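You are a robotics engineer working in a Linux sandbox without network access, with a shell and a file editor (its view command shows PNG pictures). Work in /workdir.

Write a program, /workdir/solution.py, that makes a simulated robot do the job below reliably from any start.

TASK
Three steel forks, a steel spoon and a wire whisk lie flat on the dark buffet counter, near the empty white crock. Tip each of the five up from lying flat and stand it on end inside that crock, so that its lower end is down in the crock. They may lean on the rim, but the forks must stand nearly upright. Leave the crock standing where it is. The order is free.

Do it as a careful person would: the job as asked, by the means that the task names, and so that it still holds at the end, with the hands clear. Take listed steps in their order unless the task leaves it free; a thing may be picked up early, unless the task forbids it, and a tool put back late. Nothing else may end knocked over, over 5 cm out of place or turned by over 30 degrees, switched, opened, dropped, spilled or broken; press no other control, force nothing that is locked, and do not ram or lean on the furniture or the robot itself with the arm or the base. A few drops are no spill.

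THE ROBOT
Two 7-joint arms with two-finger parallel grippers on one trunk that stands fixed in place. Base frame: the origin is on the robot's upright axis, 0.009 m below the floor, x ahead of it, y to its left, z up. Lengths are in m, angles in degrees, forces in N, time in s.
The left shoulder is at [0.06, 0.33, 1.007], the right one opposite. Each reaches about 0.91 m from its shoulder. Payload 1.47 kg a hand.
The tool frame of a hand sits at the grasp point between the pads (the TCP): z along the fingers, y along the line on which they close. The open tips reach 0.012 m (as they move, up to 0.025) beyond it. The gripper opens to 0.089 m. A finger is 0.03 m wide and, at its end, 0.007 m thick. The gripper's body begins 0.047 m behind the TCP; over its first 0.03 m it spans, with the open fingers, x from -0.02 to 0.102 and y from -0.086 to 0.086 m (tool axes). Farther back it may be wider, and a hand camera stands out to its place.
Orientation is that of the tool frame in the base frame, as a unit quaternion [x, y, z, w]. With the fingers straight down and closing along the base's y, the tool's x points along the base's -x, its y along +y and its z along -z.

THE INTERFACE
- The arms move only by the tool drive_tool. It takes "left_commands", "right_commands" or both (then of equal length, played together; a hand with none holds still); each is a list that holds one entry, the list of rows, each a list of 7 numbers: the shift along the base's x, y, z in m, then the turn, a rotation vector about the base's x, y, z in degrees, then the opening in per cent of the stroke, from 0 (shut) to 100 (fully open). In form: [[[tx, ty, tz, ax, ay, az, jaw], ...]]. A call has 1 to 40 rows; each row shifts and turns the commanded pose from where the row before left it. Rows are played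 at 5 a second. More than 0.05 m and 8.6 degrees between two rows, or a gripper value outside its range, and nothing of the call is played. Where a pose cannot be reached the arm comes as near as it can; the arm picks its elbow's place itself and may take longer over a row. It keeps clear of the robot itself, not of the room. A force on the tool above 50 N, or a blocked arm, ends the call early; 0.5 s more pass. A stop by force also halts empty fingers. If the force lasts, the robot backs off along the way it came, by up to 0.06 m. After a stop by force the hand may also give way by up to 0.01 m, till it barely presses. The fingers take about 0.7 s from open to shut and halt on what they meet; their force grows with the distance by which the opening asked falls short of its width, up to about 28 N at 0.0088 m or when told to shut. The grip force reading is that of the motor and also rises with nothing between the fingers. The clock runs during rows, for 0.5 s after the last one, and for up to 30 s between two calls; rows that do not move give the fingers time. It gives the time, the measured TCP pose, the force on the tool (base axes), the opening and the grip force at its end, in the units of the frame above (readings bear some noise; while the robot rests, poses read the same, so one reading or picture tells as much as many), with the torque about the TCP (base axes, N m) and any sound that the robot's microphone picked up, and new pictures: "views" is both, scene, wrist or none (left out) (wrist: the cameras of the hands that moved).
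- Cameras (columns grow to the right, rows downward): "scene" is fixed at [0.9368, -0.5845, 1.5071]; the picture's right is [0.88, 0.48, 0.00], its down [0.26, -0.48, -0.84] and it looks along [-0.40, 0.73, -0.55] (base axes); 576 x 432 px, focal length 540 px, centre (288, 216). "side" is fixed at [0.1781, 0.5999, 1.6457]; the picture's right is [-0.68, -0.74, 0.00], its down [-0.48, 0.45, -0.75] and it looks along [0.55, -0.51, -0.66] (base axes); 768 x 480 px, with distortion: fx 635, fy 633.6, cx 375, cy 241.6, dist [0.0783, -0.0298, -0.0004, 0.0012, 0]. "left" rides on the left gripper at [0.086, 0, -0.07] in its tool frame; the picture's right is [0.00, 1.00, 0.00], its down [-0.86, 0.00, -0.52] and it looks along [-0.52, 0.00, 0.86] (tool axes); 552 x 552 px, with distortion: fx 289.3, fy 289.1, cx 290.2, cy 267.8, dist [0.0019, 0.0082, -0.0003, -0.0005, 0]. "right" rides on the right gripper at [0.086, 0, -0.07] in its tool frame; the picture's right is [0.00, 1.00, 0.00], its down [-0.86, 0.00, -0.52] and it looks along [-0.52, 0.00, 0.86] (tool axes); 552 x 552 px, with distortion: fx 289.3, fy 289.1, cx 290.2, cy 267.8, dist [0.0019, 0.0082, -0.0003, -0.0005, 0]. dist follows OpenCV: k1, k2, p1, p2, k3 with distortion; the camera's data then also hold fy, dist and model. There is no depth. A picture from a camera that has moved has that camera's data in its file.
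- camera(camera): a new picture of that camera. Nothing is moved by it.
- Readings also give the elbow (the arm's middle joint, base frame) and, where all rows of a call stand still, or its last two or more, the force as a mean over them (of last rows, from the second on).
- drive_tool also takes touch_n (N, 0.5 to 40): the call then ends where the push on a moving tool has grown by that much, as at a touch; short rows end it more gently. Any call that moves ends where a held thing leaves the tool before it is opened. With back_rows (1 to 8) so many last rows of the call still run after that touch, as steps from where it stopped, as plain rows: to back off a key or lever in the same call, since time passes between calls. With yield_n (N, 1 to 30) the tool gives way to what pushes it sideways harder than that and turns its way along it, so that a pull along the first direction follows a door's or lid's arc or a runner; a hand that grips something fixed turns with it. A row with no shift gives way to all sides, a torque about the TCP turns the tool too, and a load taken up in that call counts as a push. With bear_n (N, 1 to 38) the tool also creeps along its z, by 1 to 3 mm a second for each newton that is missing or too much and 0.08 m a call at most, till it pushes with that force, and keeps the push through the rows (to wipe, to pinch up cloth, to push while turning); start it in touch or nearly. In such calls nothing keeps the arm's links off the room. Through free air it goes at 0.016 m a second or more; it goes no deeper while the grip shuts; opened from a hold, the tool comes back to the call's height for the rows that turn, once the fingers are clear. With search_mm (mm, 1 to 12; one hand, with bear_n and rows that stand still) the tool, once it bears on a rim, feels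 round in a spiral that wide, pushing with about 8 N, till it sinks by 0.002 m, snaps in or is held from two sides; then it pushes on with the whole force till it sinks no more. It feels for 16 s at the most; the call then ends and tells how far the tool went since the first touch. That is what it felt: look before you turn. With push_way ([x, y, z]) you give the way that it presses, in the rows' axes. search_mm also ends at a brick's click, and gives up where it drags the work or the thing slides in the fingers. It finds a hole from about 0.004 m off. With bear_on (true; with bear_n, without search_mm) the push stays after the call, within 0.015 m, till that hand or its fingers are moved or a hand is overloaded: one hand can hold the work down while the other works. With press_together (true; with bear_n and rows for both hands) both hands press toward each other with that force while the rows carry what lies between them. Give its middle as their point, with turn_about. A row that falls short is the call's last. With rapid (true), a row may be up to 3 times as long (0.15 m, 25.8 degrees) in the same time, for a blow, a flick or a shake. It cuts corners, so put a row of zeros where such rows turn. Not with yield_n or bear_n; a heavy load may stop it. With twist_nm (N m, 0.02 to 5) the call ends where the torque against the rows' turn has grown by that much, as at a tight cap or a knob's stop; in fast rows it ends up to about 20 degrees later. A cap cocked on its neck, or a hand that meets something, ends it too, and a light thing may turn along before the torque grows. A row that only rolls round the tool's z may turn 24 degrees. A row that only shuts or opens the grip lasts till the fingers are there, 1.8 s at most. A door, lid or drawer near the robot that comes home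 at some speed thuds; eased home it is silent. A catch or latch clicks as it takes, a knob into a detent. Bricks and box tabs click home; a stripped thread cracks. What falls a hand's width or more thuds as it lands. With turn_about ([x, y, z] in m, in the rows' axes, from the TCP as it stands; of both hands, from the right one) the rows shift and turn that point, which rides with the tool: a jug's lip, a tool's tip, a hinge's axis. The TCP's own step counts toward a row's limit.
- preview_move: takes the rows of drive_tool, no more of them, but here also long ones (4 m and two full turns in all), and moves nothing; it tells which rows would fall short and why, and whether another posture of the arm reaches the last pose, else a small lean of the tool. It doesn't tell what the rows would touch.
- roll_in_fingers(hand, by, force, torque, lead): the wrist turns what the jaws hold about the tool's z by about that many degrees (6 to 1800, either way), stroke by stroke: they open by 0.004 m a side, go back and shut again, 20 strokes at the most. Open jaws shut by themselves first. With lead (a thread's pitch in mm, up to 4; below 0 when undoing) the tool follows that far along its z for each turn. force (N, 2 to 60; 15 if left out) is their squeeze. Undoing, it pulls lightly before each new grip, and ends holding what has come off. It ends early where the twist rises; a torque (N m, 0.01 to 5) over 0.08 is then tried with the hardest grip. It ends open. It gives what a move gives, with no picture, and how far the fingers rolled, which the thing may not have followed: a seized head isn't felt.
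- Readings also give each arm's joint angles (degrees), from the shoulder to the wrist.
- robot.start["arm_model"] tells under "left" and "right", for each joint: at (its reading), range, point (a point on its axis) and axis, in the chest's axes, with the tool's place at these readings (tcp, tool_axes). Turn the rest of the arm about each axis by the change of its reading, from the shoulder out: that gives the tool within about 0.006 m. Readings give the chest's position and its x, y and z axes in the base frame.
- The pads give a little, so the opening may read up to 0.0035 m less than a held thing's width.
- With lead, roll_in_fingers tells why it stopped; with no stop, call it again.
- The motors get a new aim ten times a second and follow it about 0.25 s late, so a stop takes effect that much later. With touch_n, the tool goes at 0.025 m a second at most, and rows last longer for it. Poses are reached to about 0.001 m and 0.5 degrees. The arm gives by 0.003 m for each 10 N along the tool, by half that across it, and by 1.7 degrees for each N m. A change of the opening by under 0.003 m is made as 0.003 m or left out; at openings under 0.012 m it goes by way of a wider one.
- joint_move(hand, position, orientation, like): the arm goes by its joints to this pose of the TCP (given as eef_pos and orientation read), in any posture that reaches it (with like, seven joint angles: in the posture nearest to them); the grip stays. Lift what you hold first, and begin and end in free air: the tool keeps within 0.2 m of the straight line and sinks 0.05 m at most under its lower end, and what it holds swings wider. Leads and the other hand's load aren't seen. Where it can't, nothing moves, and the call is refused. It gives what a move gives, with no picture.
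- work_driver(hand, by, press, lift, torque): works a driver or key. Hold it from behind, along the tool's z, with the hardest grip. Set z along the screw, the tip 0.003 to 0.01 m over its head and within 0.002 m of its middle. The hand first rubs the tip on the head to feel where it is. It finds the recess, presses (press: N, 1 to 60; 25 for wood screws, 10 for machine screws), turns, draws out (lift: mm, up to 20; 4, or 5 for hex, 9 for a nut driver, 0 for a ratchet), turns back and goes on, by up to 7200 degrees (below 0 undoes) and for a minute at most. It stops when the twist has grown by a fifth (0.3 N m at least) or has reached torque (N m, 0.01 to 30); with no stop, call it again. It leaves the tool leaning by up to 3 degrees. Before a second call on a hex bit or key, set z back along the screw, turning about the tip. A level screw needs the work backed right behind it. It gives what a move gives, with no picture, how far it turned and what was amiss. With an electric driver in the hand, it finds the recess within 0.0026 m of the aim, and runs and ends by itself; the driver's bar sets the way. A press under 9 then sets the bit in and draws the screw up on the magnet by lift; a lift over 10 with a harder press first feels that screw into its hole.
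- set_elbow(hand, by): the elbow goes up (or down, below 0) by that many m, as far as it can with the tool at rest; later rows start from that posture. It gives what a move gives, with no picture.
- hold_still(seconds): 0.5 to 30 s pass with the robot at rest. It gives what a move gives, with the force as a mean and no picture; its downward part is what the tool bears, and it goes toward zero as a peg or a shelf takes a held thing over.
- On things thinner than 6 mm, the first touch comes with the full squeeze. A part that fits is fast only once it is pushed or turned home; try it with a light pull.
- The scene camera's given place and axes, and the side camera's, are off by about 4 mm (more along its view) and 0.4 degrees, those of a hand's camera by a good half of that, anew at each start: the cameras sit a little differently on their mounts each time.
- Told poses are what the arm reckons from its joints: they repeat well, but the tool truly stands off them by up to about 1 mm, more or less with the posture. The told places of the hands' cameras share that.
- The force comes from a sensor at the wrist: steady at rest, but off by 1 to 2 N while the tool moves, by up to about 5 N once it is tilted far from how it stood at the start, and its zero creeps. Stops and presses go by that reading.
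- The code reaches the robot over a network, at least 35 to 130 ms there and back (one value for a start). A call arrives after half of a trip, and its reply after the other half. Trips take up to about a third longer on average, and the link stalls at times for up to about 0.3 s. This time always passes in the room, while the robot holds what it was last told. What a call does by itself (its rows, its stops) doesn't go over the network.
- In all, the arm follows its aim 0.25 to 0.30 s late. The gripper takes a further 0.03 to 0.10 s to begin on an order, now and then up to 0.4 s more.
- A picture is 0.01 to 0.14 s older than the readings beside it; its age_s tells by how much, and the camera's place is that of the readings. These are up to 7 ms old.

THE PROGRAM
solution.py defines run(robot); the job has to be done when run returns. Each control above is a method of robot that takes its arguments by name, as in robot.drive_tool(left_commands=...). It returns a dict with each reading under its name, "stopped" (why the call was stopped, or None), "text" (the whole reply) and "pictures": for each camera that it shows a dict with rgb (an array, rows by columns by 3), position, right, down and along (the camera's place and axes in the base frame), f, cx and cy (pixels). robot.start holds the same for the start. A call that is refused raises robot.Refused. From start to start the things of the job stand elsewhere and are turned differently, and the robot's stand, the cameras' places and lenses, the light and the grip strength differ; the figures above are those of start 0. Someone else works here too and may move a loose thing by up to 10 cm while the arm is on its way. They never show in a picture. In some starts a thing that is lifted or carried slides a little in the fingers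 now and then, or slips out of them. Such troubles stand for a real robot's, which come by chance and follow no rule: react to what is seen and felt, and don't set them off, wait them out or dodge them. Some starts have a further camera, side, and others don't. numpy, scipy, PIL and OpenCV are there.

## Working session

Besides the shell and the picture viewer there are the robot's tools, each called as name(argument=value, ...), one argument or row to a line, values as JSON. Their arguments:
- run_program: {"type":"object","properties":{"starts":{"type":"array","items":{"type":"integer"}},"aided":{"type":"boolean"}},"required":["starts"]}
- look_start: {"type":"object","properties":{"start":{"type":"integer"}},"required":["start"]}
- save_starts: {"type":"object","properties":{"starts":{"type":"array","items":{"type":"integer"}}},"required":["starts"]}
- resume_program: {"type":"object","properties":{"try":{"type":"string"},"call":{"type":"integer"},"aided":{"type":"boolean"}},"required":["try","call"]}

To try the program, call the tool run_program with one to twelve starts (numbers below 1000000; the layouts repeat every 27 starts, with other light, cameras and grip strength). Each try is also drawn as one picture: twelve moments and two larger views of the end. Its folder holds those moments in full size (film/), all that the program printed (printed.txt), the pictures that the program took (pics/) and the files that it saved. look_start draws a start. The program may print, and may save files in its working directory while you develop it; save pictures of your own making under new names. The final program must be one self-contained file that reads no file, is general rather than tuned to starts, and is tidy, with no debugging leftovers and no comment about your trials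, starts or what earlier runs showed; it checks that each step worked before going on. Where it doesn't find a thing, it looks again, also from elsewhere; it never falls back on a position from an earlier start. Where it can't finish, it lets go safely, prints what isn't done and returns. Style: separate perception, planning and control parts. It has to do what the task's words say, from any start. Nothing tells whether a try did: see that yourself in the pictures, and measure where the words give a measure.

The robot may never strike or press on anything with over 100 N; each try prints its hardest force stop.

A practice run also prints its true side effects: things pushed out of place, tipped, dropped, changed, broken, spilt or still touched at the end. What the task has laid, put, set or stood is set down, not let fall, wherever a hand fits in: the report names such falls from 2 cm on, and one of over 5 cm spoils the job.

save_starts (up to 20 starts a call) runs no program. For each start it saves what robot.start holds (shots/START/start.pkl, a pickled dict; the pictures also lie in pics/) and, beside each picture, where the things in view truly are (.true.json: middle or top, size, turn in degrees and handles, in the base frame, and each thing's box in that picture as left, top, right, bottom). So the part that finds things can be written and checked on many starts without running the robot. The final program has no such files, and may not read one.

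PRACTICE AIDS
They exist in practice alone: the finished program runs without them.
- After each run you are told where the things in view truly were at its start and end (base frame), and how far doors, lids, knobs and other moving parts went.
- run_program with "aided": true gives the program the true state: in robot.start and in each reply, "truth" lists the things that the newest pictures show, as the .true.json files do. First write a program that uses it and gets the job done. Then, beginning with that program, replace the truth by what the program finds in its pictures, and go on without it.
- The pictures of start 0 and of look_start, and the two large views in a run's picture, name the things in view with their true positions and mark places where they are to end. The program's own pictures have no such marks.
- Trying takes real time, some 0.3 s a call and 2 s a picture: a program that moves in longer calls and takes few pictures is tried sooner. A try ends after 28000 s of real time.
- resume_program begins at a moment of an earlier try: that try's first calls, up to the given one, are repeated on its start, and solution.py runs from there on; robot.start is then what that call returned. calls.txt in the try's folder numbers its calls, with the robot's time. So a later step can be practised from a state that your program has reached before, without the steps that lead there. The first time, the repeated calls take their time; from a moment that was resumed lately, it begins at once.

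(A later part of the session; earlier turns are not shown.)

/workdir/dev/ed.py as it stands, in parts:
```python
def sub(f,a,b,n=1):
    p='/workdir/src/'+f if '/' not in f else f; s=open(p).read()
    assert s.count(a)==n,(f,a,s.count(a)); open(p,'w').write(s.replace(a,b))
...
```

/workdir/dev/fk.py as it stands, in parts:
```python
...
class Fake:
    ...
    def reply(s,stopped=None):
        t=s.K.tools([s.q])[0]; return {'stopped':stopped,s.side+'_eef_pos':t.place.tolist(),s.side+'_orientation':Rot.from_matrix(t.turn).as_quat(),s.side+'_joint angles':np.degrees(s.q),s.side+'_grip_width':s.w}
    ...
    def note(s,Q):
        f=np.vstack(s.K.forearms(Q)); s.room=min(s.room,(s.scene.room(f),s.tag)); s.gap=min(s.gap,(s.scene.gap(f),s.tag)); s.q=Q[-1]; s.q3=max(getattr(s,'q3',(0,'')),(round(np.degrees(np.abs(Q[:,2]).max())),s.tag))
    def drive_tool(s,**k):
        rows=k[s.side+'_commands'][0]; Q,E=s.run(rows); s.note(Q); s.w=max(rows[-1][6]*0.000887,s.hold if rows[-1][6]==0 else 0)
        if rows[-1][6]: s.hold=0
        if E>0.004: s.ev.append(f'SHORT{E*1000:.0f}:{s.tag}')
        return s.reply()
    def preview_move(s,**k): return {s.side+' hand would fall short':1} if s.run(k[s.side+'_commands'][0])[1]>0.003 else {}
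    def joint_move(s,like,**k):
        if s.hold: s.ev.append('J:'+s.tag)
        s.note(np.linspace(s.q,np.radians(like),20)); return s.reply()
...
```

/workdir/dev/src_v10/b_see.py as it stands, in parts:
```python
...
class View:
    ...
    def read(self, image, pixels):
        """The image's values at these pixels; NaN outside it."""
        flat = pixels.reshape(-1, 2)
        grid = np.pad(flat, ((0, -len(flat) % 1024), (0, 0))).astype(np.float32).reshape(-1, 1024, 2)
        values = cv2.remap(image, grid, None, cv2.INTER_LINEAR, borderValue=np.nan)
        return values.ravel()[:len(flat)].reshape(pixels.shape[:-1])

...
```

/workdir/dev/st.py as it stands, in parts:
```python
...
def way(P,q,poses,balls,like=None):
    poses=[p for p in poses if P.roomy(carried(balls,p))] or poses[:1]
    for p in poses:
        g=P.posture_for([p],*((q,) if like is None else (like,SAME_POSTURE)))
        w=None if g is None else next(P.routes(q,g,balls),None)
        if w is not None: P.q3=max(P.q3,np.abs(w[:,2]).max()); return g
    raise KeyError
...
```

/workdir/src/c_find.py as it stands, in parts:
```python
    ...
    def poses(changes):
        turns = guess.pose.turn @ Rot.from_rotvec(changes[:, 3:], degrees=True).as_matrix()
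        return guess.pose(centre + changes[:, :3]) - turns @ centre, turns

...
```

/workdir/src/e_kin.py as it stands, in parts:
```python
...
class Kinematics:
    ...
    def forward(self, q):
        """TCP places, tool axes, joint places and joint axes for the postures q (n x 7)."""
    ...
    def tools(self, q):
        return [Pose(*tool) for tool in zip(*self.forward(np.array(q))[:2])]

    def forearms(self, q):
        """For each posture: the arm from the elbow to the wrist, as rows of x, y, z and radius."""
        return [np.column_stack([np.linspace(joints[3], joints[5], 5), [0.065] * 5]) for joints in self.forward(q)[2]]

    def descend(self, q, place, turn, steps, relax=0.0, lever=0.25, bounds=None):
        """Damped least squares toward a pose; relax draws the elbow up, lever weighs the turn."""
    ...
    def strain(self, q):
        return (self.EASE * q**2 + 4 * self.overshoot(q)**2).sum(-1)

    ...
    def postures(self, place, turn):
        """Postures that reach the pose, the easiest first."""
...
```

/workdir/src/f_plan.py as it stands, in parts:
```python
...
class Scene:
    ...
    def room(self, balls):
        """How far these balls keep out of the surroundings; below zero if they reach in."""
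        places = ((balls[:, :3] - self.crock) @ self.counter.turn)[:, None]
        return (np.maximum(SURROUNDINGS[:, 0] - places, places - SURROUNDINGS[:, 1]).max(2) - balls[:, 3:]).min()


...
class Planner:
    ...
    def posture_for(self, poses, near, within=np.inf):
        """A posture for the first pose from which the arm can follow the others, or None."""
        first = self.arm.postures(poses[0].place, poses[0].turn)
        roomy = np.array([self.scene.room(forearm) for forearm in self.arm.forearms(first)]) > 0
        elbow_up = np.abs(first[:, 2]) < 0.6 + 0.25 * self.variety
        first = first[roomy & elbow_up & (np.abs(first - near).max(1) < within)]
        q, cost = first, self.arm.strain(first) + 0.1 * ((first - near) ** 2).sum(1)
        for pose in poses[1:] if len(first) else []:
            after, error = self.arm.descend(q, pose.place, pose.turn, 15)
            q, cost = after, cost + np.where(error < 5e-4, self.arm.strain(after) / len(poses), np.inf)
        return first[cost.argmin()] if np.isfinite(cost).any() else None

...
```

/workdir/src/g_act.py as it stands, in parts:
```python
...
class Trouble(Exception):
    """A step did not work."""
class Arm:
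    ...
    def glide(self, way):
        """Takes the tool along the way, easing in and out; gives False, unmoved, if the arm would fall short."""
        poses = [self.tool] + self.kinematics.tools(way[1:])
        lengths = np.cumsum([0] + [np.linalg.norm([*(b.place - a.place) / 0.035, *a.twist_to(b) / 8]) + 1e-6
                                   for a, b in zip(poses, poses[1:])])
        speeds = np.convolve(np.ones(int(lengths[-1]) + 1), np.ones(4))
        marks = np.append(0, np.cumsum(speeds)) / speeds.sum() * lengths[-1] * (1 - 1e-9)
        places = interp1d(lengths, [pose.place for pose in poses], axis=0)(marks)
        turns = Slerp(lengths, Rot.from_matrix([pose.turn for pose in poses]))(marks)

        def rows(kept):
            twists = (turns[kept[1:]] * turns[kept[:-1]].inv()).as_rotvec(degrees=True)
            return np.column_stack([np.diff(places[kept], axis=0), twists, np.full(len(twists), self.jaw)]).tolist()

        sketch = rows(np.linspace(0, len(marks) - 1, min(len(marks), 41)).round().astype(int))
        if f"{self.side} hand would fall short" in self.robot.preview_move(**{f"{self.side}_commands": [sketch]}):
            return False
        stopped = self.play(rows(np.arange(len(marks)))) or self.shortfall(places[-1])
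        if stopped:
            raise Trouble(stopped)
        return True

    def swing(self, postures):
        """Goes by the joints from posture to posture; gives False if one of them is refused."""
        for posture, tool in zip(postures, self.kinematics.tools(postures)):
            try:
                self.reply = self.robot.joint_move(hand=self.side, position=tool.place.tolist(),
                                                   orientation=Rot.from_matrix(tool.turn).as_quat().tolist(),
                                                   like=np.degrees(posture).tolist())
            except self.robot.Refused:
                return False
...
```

```bash
cd /workdir && grep -E '^ +(8[4-9]|9[0-5]) ' runs/053_start1067/printed.txt | cut -c1-200; cat > solution.py <<'E'
import numpy as np
def run(robot):
    def show(r):
        print(r['time'], r['right_eef_pos'], r['right_orientation'], r['right_joint angles'], r['right_elbow'], r['right_grip_width'], r['stopped'])
        print([(t['centre'], t['tilt'], t['yaw']) for t in r.get('truth', []) if t['name'] == 'whisk'])
    show(robot.start)
    show(robot.drive_tool(right_commands=[[[0]*7]], views='both'))
    r = robot.set_elbow(hand='right', by=0.1); show(r); print(r['text'][:600])
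    show(robot.drive_tool(right_commands=[[[0]*7]], views='both'))
    r = robot.set_elbow(hand='right', by=0.1); show(r); print(r['text'][:300])
E
```

```text
      84 drive r {} t 188.2 [0.8244, -0.2702, 0.8857] F [-0.1, -0.1, -0.2] w 0.0433 q [5, 57, -7, 50, 17, 58, 23]  
      85 drive r {} t 189.4 [0.8244, -0.2702, 0.8888] F [-0.1, 0.3, -1.1] w 0.0433 q [5, 57, -7, 50, 17, 58, 23]  
      87 drive r {} t 193.6 [0.7955, -0.2794, 1.0377] F [0.8, -1.4, -1.0] w 0.0392 q [57, 59, -65, 79, -40, 42, 105]  
      89 drive r {} t 196.8 [0.7035, -0.4582, 1.1835] F [0.9, -1.3, -1.1] w 0.0377 q [68, 56, -97, 107, -70, 17, 125]  
      90 drive l {'views': 'wrist'} t 197.6 [0.6473, 0.0395, 1.2802] F [1.7, -0.2, -0.4] w 0.0888 q [-1, 30, 15, 52, 56, 84, -77]  
      91 drive r {'views': 'wrist'} t 198.6 [0.7038, -0.4579, 1.1833] F [0.9, -1.4, -1.1] w 0.0377 q [68, 56, -97, 106, -70, 17, 125]  
      92 drive r {'touch_n': 2} t 205.8 [0.7105, -0.4545, 1.051] F [0.8, -1.5, -1.0] w 0.0377 q [66, 72, -90, 110, -71, 15, 143]  
      93 drive r {'touch_n': 1.5} t 211.6 [0.7107, -0.4543, 1.0273] F [0.9, -1.3, 0.0] w 0.0377 q [65, 74, -89, 110, -71, 15, 145]  stopped in row 25 (right hand): the force on the tool changed by as 
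      94 drive r {} t 212.5 [0.7108, -0.4541, 1.0278] F [0.8, -1.3, -1.0] w 0.0377 q [65, 74, -89, 110, -71, 15, 145]  
      95 drive r {'touch_n': 1.2} t 215.6 [0.7271, -0.4445, 1.0275] F [0.0, -1.7, -1.1] w 0.0377 q [64, 72, -86, 107, -70, 18, 135]  stopped in row 10 (right hand): the force on the tool changed by as
```

resume_program(
  try="053_start1067",
  call=87,
  aided=true,
)

```text
start 1067: the program ran to its end; ended at 198 s after 4 calls; force stops 0; side effects: whisk is still touched; picture: runs/054_start1067/film.png
truly, at the start (base frame, m): fork middle [0.549, -0.459, 0.856], turned -50.0 degrees; fork middle [0.58, -0.333, 0.855], turned -51.0 degrees; fork middle [0.635, -0.289, 0.855], turned -51.0 degrees; spoon middle [0.432, -0.46, 0.856], turned -24.0 degrees; cutlery crock middle [0.693, -0.474, 0.916], turned -51.0 degrees; whisk middle [0.801, -0.262, 0.875], turned -24.0 degrees
truly, at the end (base frame, m): fork middle [0.549, -0.459, 0.856], turned -50.0 degrees; fork middle [0.58, -0.333, 0.855], turned -51.0 degrees; fork middle [0.635, -0.289, 0.855], turned -51.0 degrees; spoon middle [0.715, -0.508, 0.937], turned 136.0 degrees; cutlery crock middle [0.693, -0.474, 0.916], turned -51.0 degrees; whisk middle [0.799, -0.277, 1.003], turned -65.0 degrees; oat rings dispenser knob middle [0.908, -0.486, 1.049], turned to -0.0 degrees (shut 0.0, open 360.0); milk jug lid middle [1.041, -0.156, 1.07], turned to -0.0 degrees (shut 0.0, open 85.0); corn flakes dispenser knob middle [1.056, -0.366, 1.049], turned to -0.0 degrees (shut 0.0, open 360.0); insulated milk jug middle [1.036, -0.127, 0.954], turned 99.0 degrees; oat rings dispenser middle [0.934, -0.517, 1.104], turned -141.0 degrees; granola dispenser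 knob middle [0.76, -0.605, 1.049], turned to -0.0 degrees (shut 0.0, open 360.0); corn flakes dispenser middle [1.082, -0.398, 1.104], turned -141.0 degrees; cereal cabinet drawer middle [0.7, -0.437, 0.709], slid to 0.0 (shut 0.0, open 0.4); granola dispenser middle [0.786, -0.637, 1.104], turned -141.0 degrees; apple middle [1.091, 0.011, 1.07], turned -42.0 degrees
truly, parts that move: milk jug lid turns from 0 (shut) to 85 (open) degrees: -0 at the start, -0 to -0 on the way, -0 at the end; cereal-side toaster cancel button slides from 0 (shut) to 2 (open) mm: -0 at the start, -0 to -0 on the way, -0 at the end; cereal-side toaster browning dial turns from 0 (shut) to 250 (open) degrees: 100 at the start, 100 to 100 on the way, 100 at the end; granola dispenser knob turns from 0 (shut) to 360 (open) degrees: -0 at the start, -0 to -0 on the way, -0 at the end; oat rings dispenser knob turns from 0 (shut) to 360 (open) degrees: -0 at the start, -0 to -0 on the way, -0 at the end; cereal cabinet drawer slides from 0 (shut) to 400 (open) mm: 0 at the start, 0 to 0 on the way, 0 at the end; cereal-side toaster lever slides from 0 (shut) to 76 (open) mm: -0 at the start, -0 to -0 on the way, -0 at the end; granola dispenser lid turns from 0 (shut) to 88 (open) degrees: -0 at the start, -0 to -0 on the way, -0 at the end
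193.6 [0.7955, -0.2794, 1.0378] [0.677, -0.345, 0.586, 0.281] [57.2, 58.8, -64.6, 79.4, -40.5, 42.2, 104.6] [0.2419, -0.1349, 1.1391] 0.0392 None
[([0.799, -0.277, 1.004], 75, -65.0)]
194.4 [0.7956, -0.2793, 1.0379] [0.677, -0.345, 0.586, 0.281] [57.1, 58.8, -64.5, 79.3, -40.5, 42.2, 104.5] [0.2419, -0.1349, 1.1391] 0.0392 None
[([0.799, -0.276, 1.004], 75, -65.0)]
196.2 [0.7957, -0.2797, 1.0383] [0.676, -0.346, 0.587, 0.281] [26.8, 41.2, -10.1, 76.2, -84.3, 66.9, 116.8] [0.2712, -0.2339, 1.1941] 0.0392 None
[([0.799, -0.277, 1.004], 75, -65.0)]
time: 196.2
left_eef_pos: [0.6472, 0.0394, 1.2803]
left_orientation: [0.599, -0.593, 0.382, 0.377]
left_force: [1.7, -0.3, -0.5]
left_moment: [-0.06, 0.11, -0.22]
left_grip_width: 0.0888
left_finger_force: 0.0
left_joint angles: [-1.1, 29.6, 14.9, 51.8, 55.9, 83.8, -76.7]
left_elbow: [0.2489, 0.32, 1.2371]
right_eef_pos: [0.7957, -0.2797, 1.0383]
right_orientation: [0.676, -0.346, 0.587, 0.281]
right_force: [0.7, -1.7, -0.9]
right_moment: [0.01, 0.0, 0.06]
right_grip_width: 0.0392
right_finger_force: 25.2
right_joint angles: [26.8, 41.2, -10.1, 76.2, -84.3, 66.9, 116.8]
right_elbow: [0.2712, -
197.0 [0.7955, -0.2793, 1.0372] [0.677, -0.345, 0.586, 0.281] [26.9, 41.2, -10.2, 76.2, -84.2, 66.8, 116.8] [0.2709, -0.2331, 1.1928] 0.0392 None
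[([0.799, -0.277, 1.003], 75, -65.0)]
198.0 [0.7955, -0.2793, 1.0374] [0.677, -0.345, 0.586, 0.282] [26.9, 41.2, -10.2, 76.2, -84.2, 66.8, 116.8] [0.2709, -0.2331, 1.1928] 0.0392 None
[([0.799, -0.277, 1.003], 75, -65.0)]
time: 198.0
left_eef_pos: [0.6472, 0.0395, 1.2803]
left_orientation: [0.599, -0.593, 0.382, 0.377]
left_force: [1.8, -0.2, -0.3]
left_moment: [-0.04, 0.12, -0.24]
left_grip_width: 0.0888
left_finger_force: 0.1
left_joint angles: [-1.1, 29.6, 14.9, 51.7, 55.9, 83.9, -76.7]
left_elbow: [0.2489, 0.32,
```

```bash
cd /workdir && export OMP_NUM_THREADS=1 OPENBLAS_NUM_THREADS=1 && cp -r src dev/src_v11 && python3 - <<'E'
exec(open('/workdir/dev/ed.py').read())
sub('g_act.py','''        if stopped:
            raise Trouble(stopped)
        return True

    def swing(''','''        if stopped:
            raise Trouble(stopped)
        self.lift_elbow(way[-1])
        return True

    def lift_elbow(self, posture):
        """Raises an elbow that has strayed to its height in that posture, with the tool at rest."""
        meant, actual = (forearm[0, 2] for forearm in self.kinematics.forearms(np.array([posture, self.posture])))
        if meant - actual > 0.03:
            self.reply = self.robot.set_elbow(hand=self.side, by=float(meant - actual))

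    def swing(''')
s=open('dev/fk.py').read()
s=s.replace("    def joint_move(s,like","""    def set_elbow(s,hand,by):
        q=s.q[None]; t=s.K.tools(q)[0]; h=lambda q:s.K.forward(q)[2][0,3,2]; goal=h(q)+by; Q=[q[0]]
        for _ in range(200):
            tcp,tool,pts,ax=s.K.forward(q); Jm=np.concatenate([np.cross(ax,tcp[:,None]-pts),ax],2)[0].T; n=np.linalg.svd(Jm)[2][-1]
            c=[s.K.descend(q+k*n,t.place,t.turn,3) for k in(-.04,.04)]; c=[a for a,e in c if e[0]<5e-4]
            if not c: break
            b=max(c,key=h)
            if h(b)<h(q)+1e-5 or h(q)>goal: break
            q=b; Q.append(q[0])
        s.ev.append('E%.0f/%.0f:%s'%(by*1000,(goal-h(q))*1000,s.tag)); s.note(np.array(Q)); return s.reply()
    def joint_move(s,like""")
open('dev/fk.py','w').write(s)
E
dev/b.sh; (timeout 560 python3 dev/fk.py $(seq 0 2 80) > /tmp/a.txt & timeout 560 python3 dev/fk.py $(seq 1 2 80) > /tmp/b.txt; wait); cat /tmp/a.txt /tmp/b.txt | sort -n | sed 's/\(J:F.ins \)\+/J:F.ins /g' | cut -c1-170 | grep -E ' E[0-9]|SHORT|J:|room -|~|!'
```

```text
1644 solution.py
0 l room 26 C gap 69 C.ins.low | q3 32 C.ins | s S C ~C f F f F f F  19s
2 l room 22 C gap 70 C.ins.low | q3 174 F.ins | s S C f F f F f F E95/0:F  6s
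4 r room 40 s gap 94 C | q3 66 C | f s S w C E54/-0:C F f F f F  18s
8 r room 75 s gap 60 f | q3 59 C | s S E39/-0:S C E40/-0:C f F f F f F  8s
10 l room 49 peer gap 85 W | q3 175 F.ins | s S W f F f F SHORT12:F.ins.low f F E90/0:F  7s
13 l room 46 C gap 70 C.ins.low | q3 84 C | s S C ~C f F f F J:F.ins f F  8s
14 r room 81 S.ins.low gap 93 C | q3 79 C.ins | s S w C E32/-0:C.ins f F f F f F  29s
21 l room 60 W gap 77 F | q3 41 F | s S W f F f F J:F.ins f F  7s
23 l room 61 peer gap 68 C.ins.low | q3 175 F | s S C f F f F SHORT10:F.ins.low f F E106/0:F  7s
26 l room 22 C gap 67 C.ins.low | q3 58 s | s S C f F f F J:F.ins f F  7s
27 l room 28 C gap 123 C.ins.low | q3 36 s | s s S C ~C f F f F f F  19s
29 l room 78 s gap 128 F | q3 174 F.ins | s S W f F f F f F E95/0:F  7s
33 l room 26 W gap 115 W | q3 174 F | s S W f F f F f F E101/0:F  7s
35 r room 47 W.ins.low gap 61 f | q3 50 F | s S E45/-0:S w W f F f F f F  11s
37 l room 4 C gap 73 C.ins.low | q3 175 F.ins | s S C f F f F SHORT12:F.ins.low f F E90/0:F  7s
39 l room 26 C gap 23 C.ins.low | q3 47 peer | s S C ~C f F f F f F  8s
40 l room 1 C.ins gap 33 C.ins.low | q3 76 f | s S C f F f F J:F.ins f F  10s
41 r room 16 f gap 113 f | q3 63 F | s S C f F E73/-0:F f F E38/-0:F f F  9s
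48 l room 75 F.ins.low gap 77 F | q3 41 F | s S W f F f F J:F.ins f F  8s
50 l room 41 F gap 74 C.ins.low | q3 84 F | s S C f F f F SHORT10:F.ins.low f F ~F  7s
53 l room 70 peer gap 73 F | q3 58 s | s S W f F f F J:F.ins f F  8s
56 l room 44 C gap 26 C.ins.low | q3 174 F.ins | s S C F f F f F E95/0:F  7s
58 r room 40 s gap 93 C | q3 65 C | f s S w C E50/-0:C F F f F  29s
59 l room 1 C gap 74 C.ins.low | q3 174 F.ins | s S C ~C f F f F f F E107/0:F  7s
62 r room -15 C.ins.low gap 60 f | q3 43 S | s S E39/-0:S w C f F f F f F  14s
64 l room 48 peer gap 93 W | q3 175 F.ins | s S W f F f F SHORT7:F.ins.low f F E90/0:F  8s
66 l room 44 C.ins.low gap 105 C.ins.low | q3 47 peer | s S C ~C J:C J:C J:C J:C J:C f F f F f F  15s
67 l room 23 W gap 102 F | q3 79 f | s s S W f F f F J:F.ins f F SHORT4:F  9s
75 l room 71 C gap 75 C.ins.low | q3 41 F | s S C f F f F J:F.ins f F  8s
76 l room 43 C gap 65 C.ins.low | q3 44 f | s S C F f F J:F.ins f F  8s
77 l room 61 peer gap 97 S | q3 175 F | s S W f F f F SHORT10:F.ins.low f F E106/0:F  8s
78 l room 75 C gap 73 F | q3 122 F | s S C F ~F f F f F  8s
80 l room 10 C gap 73 C.ins.low | q3 58 s | s S C f F f F J:F.ins f F  8s
```

```bash
cd /workdir && export OMP_NUM_THREADS=1 OPENBLAS_NUM_THREADS=1 && cp dev/src_v11/*.py src/ && python3 - <<'E'
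exec(open('/workdir/dev/ed.py').read())
sub('f_plan.py','''        first = self.arm.postures(poses[0].place, poses[0].turn)
        roomy = np.array([self.scene.room(forearm) for forearm in self.arm.forearms(first)]) > 0
''','''        def free(postures):
            return np.array([self.scene.room(forearm) for forearm in self.arm.forearms(postures)]) > 0

        first = self.arm.postures(poses[0].place, poses[0].turn)
''')
sub('f_plan.py','first[roomy & elbow_up','first[free(first) & elbow_up')
sub('f_plan.py','''            after, error = self.arm.descend(q, pose.place, pose.turn, 15)
            q, cost = after, cost + np.where(error < 5e-4, self.arm.strain(after) / len(poses), np.inf)
''','''            q, error = self.arm.descend(q, pose.place, pose.turn, 15)
            cost += np.where((error < 5e-4) & free(q), self.arm.strain(q) / len(poses), np.inf)
''')
E
dev/b.sh; (timeout 560 python3 dev/fk.py $(seq 0 2 90) > /tmp/a.txt & timeout 560 python3 dev/fk.py $(seq 1 2 90) > /tmp/b.txt; wait); cat /tmp/a.txt /tmp/b.txt | wc -l; cat /tmp/a.txt /tmp/b.txt | sort -n | sed 's/\(J:F.ins \)\+/J:F.ins /g' | cut -c1-170 | grep -E ' E[0-9]|SHORT|J:|room -|~|!|\[|MISS|^62'
```

```text
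1639 solution.py
91
0 l room 26 C gap 69 C.ins.low | q3 32 C.ins | s S C ~C f F f F f F  23s
10 l room 49 peer gap 85 W | q3 111 peer | s S W f F f F SHORT12:F.ins.low f F  7s
13 l room 46 C gap 70 C.ins.low | q3 84 C | s S C ~C f F f F J:F.ins f F  9s
21 l room 60 W gap 77 F | q3 41 F | s S W f F f F J:F.ins f F  7s
23 l room 61 peer gap 68 C.ins.low | q3 105 F | s S C f F f F SHORT10:F.ins.low f F J:F.ins  7s
26 l room 22 C gap 67 C.ins.low | q3 58 s | s S C f F f F J:F.ins f F  8s
27 l room 28 C gap 123 C.ins.low | q3 36 s | s s S C ~C f F f F f F  20s
37 l room 4 C gap 73 C.ins.low | q3 111 peer | s S C f F f F SHORT12:F.ins.low f F  7s
39 l room 26 C gap 23 C.ins.low | q3 47 peer | s S C ~C f F f F f F  9s
40 l room 1 C.ins gap 33 C.ins.low | q3 76 f | s S C f F f F J:F.ins f F  10s
48 l room 75 F.ins.low gap 77 F | q3 41 F | s S W f F f F J:F.ins f F  7s
50 l room 41 F gap 74 C.ins.low | q3 84 F | s S C f F f F SHORT10:F.ins.low f F ~F  7s
53 l room 70 peer gap 73 F | q3 58 s | s S W f F f F J:F.ins f F  8s
59 l room 1 C gap 74 C.ins.low | q3 116 peer | s S C ~C f F f F f F  7s
62 r room 75 s gap 60 f | q3 90 peer | s S w C f F f F f F  14s
64 l room 48 peer gap 93 W | q3 111 peer | s S W f F f F SHORT7:F.ins.low f F  7s
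66 l room 44 C.ins.low gap 105 C.ins.low | q3 47 peer | s S C ~C J:C J:C J:C J:C J:C f F f F f F  15s
67 l room 23 W gap 102 F | q3 79 f | s s S W f F f F J:F.ins f F SHORT4:F  9s
75 l room 71 C gap 75 C.ins.low | q3 41 F | s S C f F f F J:F.ins f F  8s
76 l room 43 C gap 65 C.ins.low | q3 44 f | s S C F f F J:F.ins f F  8s
77 l room 61 peer gap 97 S | q3 105 F | s S W f F f F SHORT10:F.ins.low f F J:F.ins  8s
78 l room 75 C gap 73 F | q3 122 F | s S C F ~F f F f F  7s
80 l room 10 C gap 73 C.ins.low | q3 58 s | s S C f F f F J:F.ins f F  8s
81 l room 17 C gap 68 C.ins.low | q3 34 C.ins | s S C ~C f F f F f F  21s
82 l room 45 W gap 103 W | q3 45 f | s S W F f F J:F.ins f F  7s
87 l room 1 C gap 34 C.ins.low | q3 81 f | s S C f F f F J:F.ins f F  8s
```

run_program(
  starts=[1136,1161,1146,1156,1160,1147,1163,1065],
  aided=true,
)

```text
start 1136: the program ran to its end; ended at 429 s after 211 calls; force stops 0; side effects: none; picture: runs/055_start1136/film.png
truly, at the start (base frame, m): fork middle [0.636, 0.09, 0.862], turned -3.0 degrees; fork middle [0.64, 0.16, 0.862], turned -3.0 degrees; fork middle [0.658, 0.259, 0.862], turned -133.0 degrees; spoon middle [0.706, -0.004, 0.862], turned 5.0 degrees; cutlery crock middle [0.82, 0.15, 0.923], turned -3.0 degrees; whisk middle [0.712, 0.406, 0.882], turned -17.0 degrees; serving tongs middle [0.575, -0.281, 0.898], turned -89.0 degrees; bread loaf middle [0.679, -0.205, 0.919], turned -90.0 degrees
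truly, at the end (base frame, m): fork middle [0.808, 0.191, 0.945], turned -65.0 degrees; fork middle [0.79, 0.12, 0.945], turned 37.0 degrees; fork middle [0.78, 0.161, 0.945], turned -15.0 degrees; spoon middle [0.843, 0.119, 0.943], turned 122.0 degrees; cutlery crock middle [0.82, 0.15, 0.923], turned -3.0 degrees; whisk middle [0.852, 0.178, 1.005], turned 21.0 degrees; serving tongs middle [0.575, -0.281, 0.898], turned -89.0 degrees; bread loaf middle [0.669, -0.381, 0.919], turned -90.0 degrees; bread loaf middle [0.679, -0.205, 0.919], turned -90.0 degrees; bread board middle [0.624, -0.29, 0.869], turned -89.0 degrees
truly, parts that move: milk jug lid turns from 0 (shut) to 85 (open) degrees: -0 at the start, -0 to -0 on the way, -0 at the end; cereal-side toaster cancel button slides from 0 (shut) to 2 (open) mm: -0 at the start, -0 to -0 on the way, -0 at the end; cereal-side toaster browning dial turns from 0 (shut) to 250 (open) degrees: 100 at the start, 100 to 100 on the way, 100 at the end; oat rings dispenser knob turns from 0 (shut) to 360 (open) degrees: -0 at the start, -0 to -0 on the way, -0 at the end; granola dispenser knob turns from 0 (shut) to 360 (open) degrees: -0 at the start, -0 to -0 on the way, -0 at the end; corn flakes dispenser knob turns from 0 (shut) to 360 (open) degrees: -0 at the start, -0 to -0 on the way, -0 at the end; cereal cabinet drawer slides from 0 (shut) to 400 (open) mm: 0 at the start, 0 to 0 on the way, 0 at the end; cereal-side toaster lever slides from 0 (shut) to 76 (open) mm: -0 at the start, -0 to -0 on the way, -0 at the end

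start 1161: the program ran to its end; ended at 435 s after 214 calls; force stops 0; side effects: none; picture: runs/055_start1161/film.png
truly, at the start (base frame, m): fork middle [0.743, -0.01, 0.866], turned -2.0 degrees; fork middle [0.702, 0.076, 0.866], turned -3.0 degrees; fork middle [0.706, 0.146, 0.866], turned -3.0 degrees; spoon middle [0.725, -0.112, 0.866], turned 20.0 degrees; cutlery crock middle [0.882, 0.067, 0.927], turned -3.0 degrees; whisk middle [0.762, 0.301, 0.886], turned -149.0 degrees
truly, at the end (base frame, m): fork middle [0.84, 0.079, 0.949], turned -18.0 degrees; fork middle [0.862, 0.104, 0.949], turned -48.0 degrees; fork middle [0.851, 0.042, 0.948], turned 3.0 degrees; spoon middle [0.901, 0.037, 0.946], turned 135.0 degrees; cutlery crock middle [0.882, 0.067, 0.927], turned -3.0 degrees; whisk middle [0.913, 0.095, 1.009], turned 24.0 degrees; serving tongs middle [0.639, -0.365, 0.902], turned -89.0 degrees; bread loaf middle [0.743, -0.288, 0.923], turned -90.0 degrees; bread loaf middle [0.733, -0.464, 0.923], turned -90.0 degrees; bread board middle [0.688, -0.374, 0.873], turned -89.0 degrees
truly, parts that move: milk jug lid turns from 0 (shut) to 85 (open) degrees: -0 at the start, -0 to -0 on the way, -0 at the end; cereal-side toaster cancel button slides from 0 (shut) to 2 (open) mm: -0 at the start, -0 to -0 on the way, -0 at the end; cereal-side toaster browning dial turns from 0 (shut) to 250 (open) degrees: 100 at the start, 100 to 100 on the way, 100 at the end; granola dispenser knob turns from 0 (shut) to 360 (open) degrees: -0 at the start, -0 to -0 on the way, -0 at the end; oat rings dispenser knob turns from 0 (shut) to 360 (open) degrees: -0 at the start, -0 to -0 on the way, -0 at the end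; cereal cabinet drawer slides from 0 (shut) to 400 (open) mm: 0 at the start, 0 to 0 on the way, 0 at the end; corn flakes dispenser knob turns from 0 (shut) to 360 (open) degrees: -0 at the start, -0 to -0 on the way, -0 at the end; cereal-side toaster lever slides from 0 (shut) to 76 (open) mm: -0 at the start, -0 to -0 on the way, -0 at the end

start 1146: the program ran to its end; ended at 636 s after 328 calls; force stops 0; side effects: none; picture: runs/055_start1146/film.png
truly, at the start (base frame, m): fork middle [0.639, 0.063, 0.859], turned 175.0 degrees; fork middle [0.649, 0.137, 0.859], turned -3.0 degrees; fork middle [0.652, 0.207, 0.859], turned -3.0 degrees; spoon middle [0.732, 0.007, 0.859], turned -5.0 degrees; cutlery crock middle [0.828, 0.129, 0.92], turned -3.0 degrees; whisk middle [0.715, 0.343, 0.879], turned 37.0 degrees
truly, at the end (base frame, m): fork middle [0.811, 0.167, 0.942], turned -64.0 degrees; fork middle [0.799, 0.099, 0.942], turned 35.0 degrees; fork middle [0.788, 0.138, 0.941], turned -26.0 degrees; spoon middle [0.846, 0.094, 0.94], turned 129.0 degrees; cutlery crock middle [0.828, 0.129, 0.92], turned -3.0 degrees; whisk middle [0.86, 0.157, 1.001], turned 27.0 degrees; serving tongs middle [0.589, -0.305, 0.895], turned -89.0 degrees; bread loaf middle [0.684, -0.403, 0.916], turned -90.0 degrees; bread loaf middle [0.692, -0.227, 0.916], turned -90.0 degrees; bread board middle [0.638, -0.313, 0.866], turned -89.0 degrees
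truly, parts that move: milk jug lid turns from 0 (shut) to 85 (open) degrees: -0 at the start, -0 to -0 on the way, -0 at the end; cereal cabinet drawer slides from 0 (shut) to 400 (open) mm: 75.9 at the start, 75.9 to 75.9 on the way, 75.9 at the end; cereal-side toaster cancel button slides from 0 (shut) to 2 (open) mm: -0 at the start, -0 to -0 on the way, -0 at the end; cereal-side toaster browning dial turns from 0 (shut) to 250 (open) degrees: 100 at the start, 100 to 100 on the way, 100 at the end; granola dispenser knob turns from 0 (shut) to 360 (open) degrees: -0 at the start, -0 to -0 on the way, -0 at the end; oat rings dispenser knob turns from 0 (shut) to 360 (open) degrees: -0 at the start, -0 to -0 on the way, -0 at the end; corn flakes dispenser knob turns from 0 (shut) to 360 (open) degrees: -0 at the start, -0 to -0 on the way, -0 at the end; cereal-side toaster lever slides from 0 (shut) to 76 (open) mm: -0 at the start, -0 to -0 on the way, -0 at the end

start 1156: the program ran to its end; ended at 466 s after 232 calls; force stops 0; side effects: none; picture: runs/055_start1156/film.png
truly, at the start (base frame, m): fork middle [0.647, 0.053, 0.851], turned 172.0 degrees; fork middle [0.645, 0.116, 0.851], turned -5.0 degrees; fork middle [0.695, 0.212, 0.851], turned -175.0 degrees; spoon middle [0.737, -0.032, 0.851], turned 11.0 degrees; cutlery crock middle [0.825, 0.1, 0.912], turned -5.0 degrees; whisk middle [0.7, 0.341, 0.87], turned -8.0 degrees; serving tongs middle [0.567, -0.323, 0.887], turned -91.0 degrees; bread loaf middle [0.673, -0.25, 0.908], turned -92.0 degrees
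truly, at the end (base frame, m): fork middle [0.784, 0.11, 0.934], turned -17.0 degrees; fork middle [0.793, 0.073, 0.934], turned 28.0 degrees; fork middle [0.811, 0.139, 0.934], turned -67.0 degrees; spoon middle [0.841, 0.066, 0.932], turned 119.0 degrees; cutlery crock middle [0.825, 0.1, 0.912], turned -5.0 degrees; whisk middle [0.858, 0.126, 0.994], turned 20.0 degrees; serving tongs middle [0.567, -0.323, 0.887], turned -91.0 degrees; bread loaf middle [0.657, -0.426, 0.908], turned -92.0 degrees; bread loaf middle [0.673, -0.25, 0.908], turned -92.0 degrees; butter portion middle [0.875, -0.557, 1.191], turned -96.0 degrees; bread board middle [0.615, -0.334, 0.858], turned -91.0 degrees
truly, parts that move: milk jug lid turns from 0 (shut) to 85 (open) degrees: -0 at the start, -0 to -0 on the way, -0 at the end; cereal-side toaster cancel button slides from 0 (shut) to 2 (open) mm: -0 at the start, -0 to -0 on the way, -0 at the end; cereal-side toaster browning dial turns from 0 (shut) to 250 (open) degrees: 100 at the start, 100 to 100 on the way, 100 at the end; granola dispenser knob turns from 0 (shut) to 360 (open) degrees: -0 at the start, -0 to -0 on the way, -0 at the end; oat rings dispenser knob turns from 0 (shut) to 360 (open) degrees: -0 at the start, -0 to -0 on the way, -0 at the end; cereal cabinet drawer slides from 0 (shut) to 400 (open) mm: 0 at the start, 0 to 0 on the way, 0 at the end; corn flakes dispenser knob turns from 0 (shut) to 360 (open) degrees: -0 at the start, -0 to -0 on the way, -0 at the end; cereal-side toaster lever slides from 0 (shut) to 76 (open) mm: -0 at the start, -0 to -0 on the way, -0 at the end

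start 1160: the program ran to its end; ended at 450 s after 230 calls; force stops 0; side effects: none; picture: runs/055_start1160/film.png
truly, at the start (base frame, m): fork middle [0.631, 0.122, 0.855], turned 0.0 degrees; fork middle [0.631, 0.192, 0.855], turned 0.0 degrees; fork middle [0.631, 0.262, 0.855], turned 0.0 degrees; spoon middle [0.729, 0.049, 0.856], turned -161.0 degrees; cutlery crock middle [0.811, 0.192, 0.916], turned 0.0 degrees; whisk middle [0.655, 0.413, 0.875], turned 45.0 degrees
truly, at the end (base frame, m): fork middle [0.789, 0.225, 0.937], turned -56.0 degrees; fork middle [0.785, 0.157, 0.939], turned 41.0 degrees; fork middle [0.768, 0.195, 0.938], turned -12.0 degrees; spoon middle [0.83, 0.159, 0.936], turned 136.0 degrees; cutlery crock middle [0.81, 0.191, 0.916], turned 1.0 degrees; whisk middle [0.838, 0.223, 0.998], turned 38.0 degrees; serving tongs middle [0.592, -0.252, 0.892], turned -86.0 degrees; bread loaf middle [0.692, -0.346, 0.913], turned -87.0 degrees; bread loaf middle [0.691, -0.17, 0.913], turned -87.0 degrees; bread board middle [0.641, -0.258, 0.863], turned -86.0 degrees
truly, parts that move: milk jug lid turns from 0 (shut) to 85 (open) degrees: -0 at the start, -0 to -0 on the way, -0 at the end; cereal-side toaster cancel button slides from 0 (shut) to 2 (open) mm: -0 at the start, -0 to -0 on the way, -0 at the end; cereal-side toaster browning dial turns from 0 (shut) to 250 (open) degrees: 100 at the start, 100 to 100 on the way, 100 at the end; granola dispenser knob turns from 0 (shut) to 360 (open) degrees: -0 at the start, -0 to -0 on the way, -0 at the end; oat rings dispenser knob turns from 0 (shut) to 360 (open) degrees: -0 at the start, -0 to -0 on the way, -0 at the end; cereal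 cabinet drawer slides from 0 (shut) to 400 (open) mm: 0 at the start, 0 to 0 on the way, 0 at the end; corn flakes dispenser knob turns from 0 (shut) to 360 (open) degrees: -0 at the start, -0 to -0 on the way, -0 at the end; cereal-side toaster lever slides from 0 (shut) to 76 (open) mm: -0 at the start, -0 to -0 on the way, -0 at the end

start 1147: the program ran to its end; ended at 539 s after 264 calls; force stops 0; side effects: none; picture: runs/055_start1147/film.png
truly, at the start (base frame, m): fork middle [0.657, 0.102, 0.847], turned -3.0 degrees; fork middle [0.661, 0.172, 0.847], turned -3.0 degrees; fork middle [0.688, 0.244, 0.847], turned -177.0 degrees; spoon middle [0.712, 0.001, 0.847], turned 127.0 degrees; cutlery crock middle [0.841, 0.161, 0.908], turned -3.0 degrees; whisk middle [0.71, 0.368, 0.866], turned -28.0 degrees; serving tongs middle [0.595, -0.269, 0.883], turned -89.0 degrees
truly, at the end (base frame, m): fork middle [0.826, 0.199, 0.929], turned -42.0 degrees; fork middle [0.798, 0.167, 0.93], turned -13.0 degrees; fork middle [0.812, 0.134, 0.929], turned 31.0 degrees; spoon middle [0.86, 0.13, 0.927], turned 129.0 degrees; cutlery crock middle [0.841, 0.161, 0.908], turned -3.0 degrees; whisk middle [0.869, 0.192, 0.989], turned 24.0 degrees; serving tongs middle [0.595, -0.269, 0.883], turned -89.0 degrees; butter portion middle [0.911, -0.493, 1.187], turned -94.0 degrees; bread loaf middle [0.689, -0.369, 0.904], turned -90.0 degrees; bread loaf middle [0.699, -0.193, 0.904], turned -90.0 degrees; bread board middle [0.644, -0.278, 0.854], turned -89.0 degrees; peanut butter portion middle [0.909, -0.554, 1.188], turned -92.0 degrees; butter portion middle [0.972, -0.499, 1.187], turned -96.0 degrees
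truly, parts that move: milk jug lid turns from 0 (shut) to 85 (open) degrees: -0 at the start, -0 to -0 on the way, -0 at the end; cereal-side toaster cancel button slides from 0 (shut) to 2 (open) mm: -0 at the start, -0 to -0 on the way, -0 at the end; cereal-side toaster browning dial turns from 0 (shut) to 250 (open) degrees: 100 at the start, 100 to 100 on the way, 100 at the end; oat rings dispenser knob turns from 0 (shut) to 360 (open) degrees: -0 at the start, -0 to -0 on the way, -0 at the end; granola dispenser knob turns from 0 (shut) to 360 (open) degrees: -0 at the start, -0 to -0 on the way, -0 at the end; corn flakes dispenser knob turns from 0 (shut) to 360 (open) degrees: -0 at the start, -0 to -0 on the way, -0 at the end; cereal cabinet drawer slides from 0 (shut) to 400 (open) mm: 0 at the start, 0 to 0 on the way, 0 at the end; cereal-side toaster lever slides from 0 (shut) to 76 (open) mm: -0 at the start, -0 to -0 on the way, -0 at the end

start 1163: the program ran to its end; ended at 420 s after 211 calls; force stops 0; side effects: none; picture: runs/055_start1163/film.png
truly, at the start (base frame, m): fork middle [0.636, 0.09, 0.862], turned -3.0 degrees; fork middle [0.64, 0.16, 0.862], turned -3.0 degrees; fork middle [0.658, 0.259, 0.862], turned -133.0 degrees; spoon middle [0.706, -0.003, 0.862], turned 5.0 degrees; cutlery crock middle [0.82, 0.15, 0.923], turned -3.0 degrees; whisk middle [0.712, 0.406, 0.882], turned -17.0 degrees; serving tongs middle [0.575, -0.281, 0.898], turned -89.0 degrees; bread loaf middle [0.679, -0.205, 0.919], turned -90.0 degrees; bread board middle [0.624, -0.29, 0.869], turned -89.0 degrees
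truly, at the end (base frame, m): fork middle [0.808, 0.193, 0.945], turned -65.0 degrees; fork middle [0.787, 0.126, 0.944], turned 38.0 degrees; fork middle [0.78, 0.163, 0.945], turned -14.0 degrees; spoon middle [0.842, 0.121, 0.943], turned 117.0 degrees; cutlery crock middle [0.82, 0.15, 0.923], turned -3.0 degrees; whisk middle [0.85, 0.178, 1.005], turned 31.0 degrees; serving tongs middle [0.575, -0.281, 0.898], turned -89.0 degrees; bread loaf middle [0.669, -0.38, 0.919], turned -90.0 degrees; bread loaf middle [0.679, -0.205, 0.919], turned -90.0 degrees; bread board middle [0.624, -0.29, 0.869], turned -89.0 degrees
truly, parts that move: milk jug lid turns from 0 (shut) to 85 (open) degrees: -0 at the start, -0 to -0 on the way, -0 at the end; cereal-side toaster cancel button slides from 0 (shut) to 2 (open) mm: -0 at the start, -0 to -0 on the way, -0 at the end; cereal-side toaster browning dial turns from 0 (shut) to 250 (open) degrees: 100 at the start, 100 to 100 on the way, 100 at the end; granola dispenser knob turns from 0 (shut) to 360 (open) degrees: -0 at the start, -0 to -0 on the way, -0 at the end; oat rings dispenser knob turns from 0 (shut) to 360 (open) degrees: -0 at the start, -0 to -0 on the way, -0 at the end; cereal cabinet drawer slides from 0 (shut) to 400 (open) mm: 0 at the start, 0 to 0 on the way, 0 at the end; corn flakes dispenser knob turns from 0 (shut) to 360 (open) degrees: -0 at the start, -0 to -0 on the way, -0 at the end; cereal-side toaster lever slides from 0 (shut) to 76 (open) mm: -0 at the start, -0 to -0 on the way, -0 at the end

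start 1065: the program ran to its end; ended at 476 s after 233 calls; force stops 0; side effects: none; picture: runs/055_start1065/film.png
truly, at the start (base frame, m): fork middle [0.639, 0.063, 0.859], turned 175.0 degrees; fork middle [0.649, 0.137, 0.859], turned -3.0 degrees; fork middle [0.652, 0.207, 0.859], turned -3.0 degrees; spoon middle [0.732, 0.007, 0.859], turned -5.0 degrees; cutlery crock middle [0.828, 0.129, 0.92], turned -3.0 degrees; whisk middle [0.715, 0.343, 0.879], turned 37.0 degrees; serving tongs middle [0.589, -0.305, 0.895], turned -89.0 degrees
truly, at the end (base frame, m): fork middle [0.816, 0.169, 0.941], turned -67.0 degrees; fork middle [0.795, 0.103, 0.941], turned 35.0 degrees; fork middle [0.799, 0.142, 0.937], turned -18.0 degrees; spoon middle [0.849, 0.098, 0.939], turned 117.0 degrees; cutlery crock middle [0.828, 0.129, 0.92], turned -3.0 degrees; whisk middle [0.859, 0.157, 1.002], turned 25.0 degrees; serving tongs middle [0.589, -0.305, 0.895], turned -89.0 degrees; bread loaf middle [0.684, -0.403, 0.916], turned -90.0 degrees; bread loaf middle [0.692, -0.227, 0.916], turned -90.0 degrees; butter portion middle [0.907, -0.525, 1.199], turned -93.0 degrees; bread board middle [0.638, -0.313, 0.866], turned -89.0 degrees
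truly, parts that move: milk jug lid turns from 0 (shut) to 85 (open) degrees: -0 at the start, -0 to -0 on the way, -0 at the end; cereal cabinet drawer slides from 0 (shut) to 400 (open) mm: 75.9 at the start, 75.9 to 75.9 on the way, 75.9 at the end; cereal-side toaster cancel button slides from 0 (shut) to 2 (open) mm: -0 at the start, -0 to -0 on the way, -0 at the end; cereal-side toaster browning dial turns from 0 (shut) to 250 (open) degrees: 100 at the start, 100 to 100 on the way, 100 at the end; granola dispenser knob turns from 0 (shut) to 360 (open) degrees: -0 at the start, -0 to -0 on the way, -0 at the end; oat rings dispenser knob turns from 0 (shut) to 360 (open) degrees: -0 at the start, -0 to -0 on the way, -0 at the end; corn flakes dispenser knob turns from 0 (shut) to 360 (open) degrees: -0 at the start, -0 to -0 on the way, -0 at the end; cereal-side toaster lever slides from 0 (shut) to 76 (open) mm: -0 at the start, -0 to -0 on the way, -0 at the end
```

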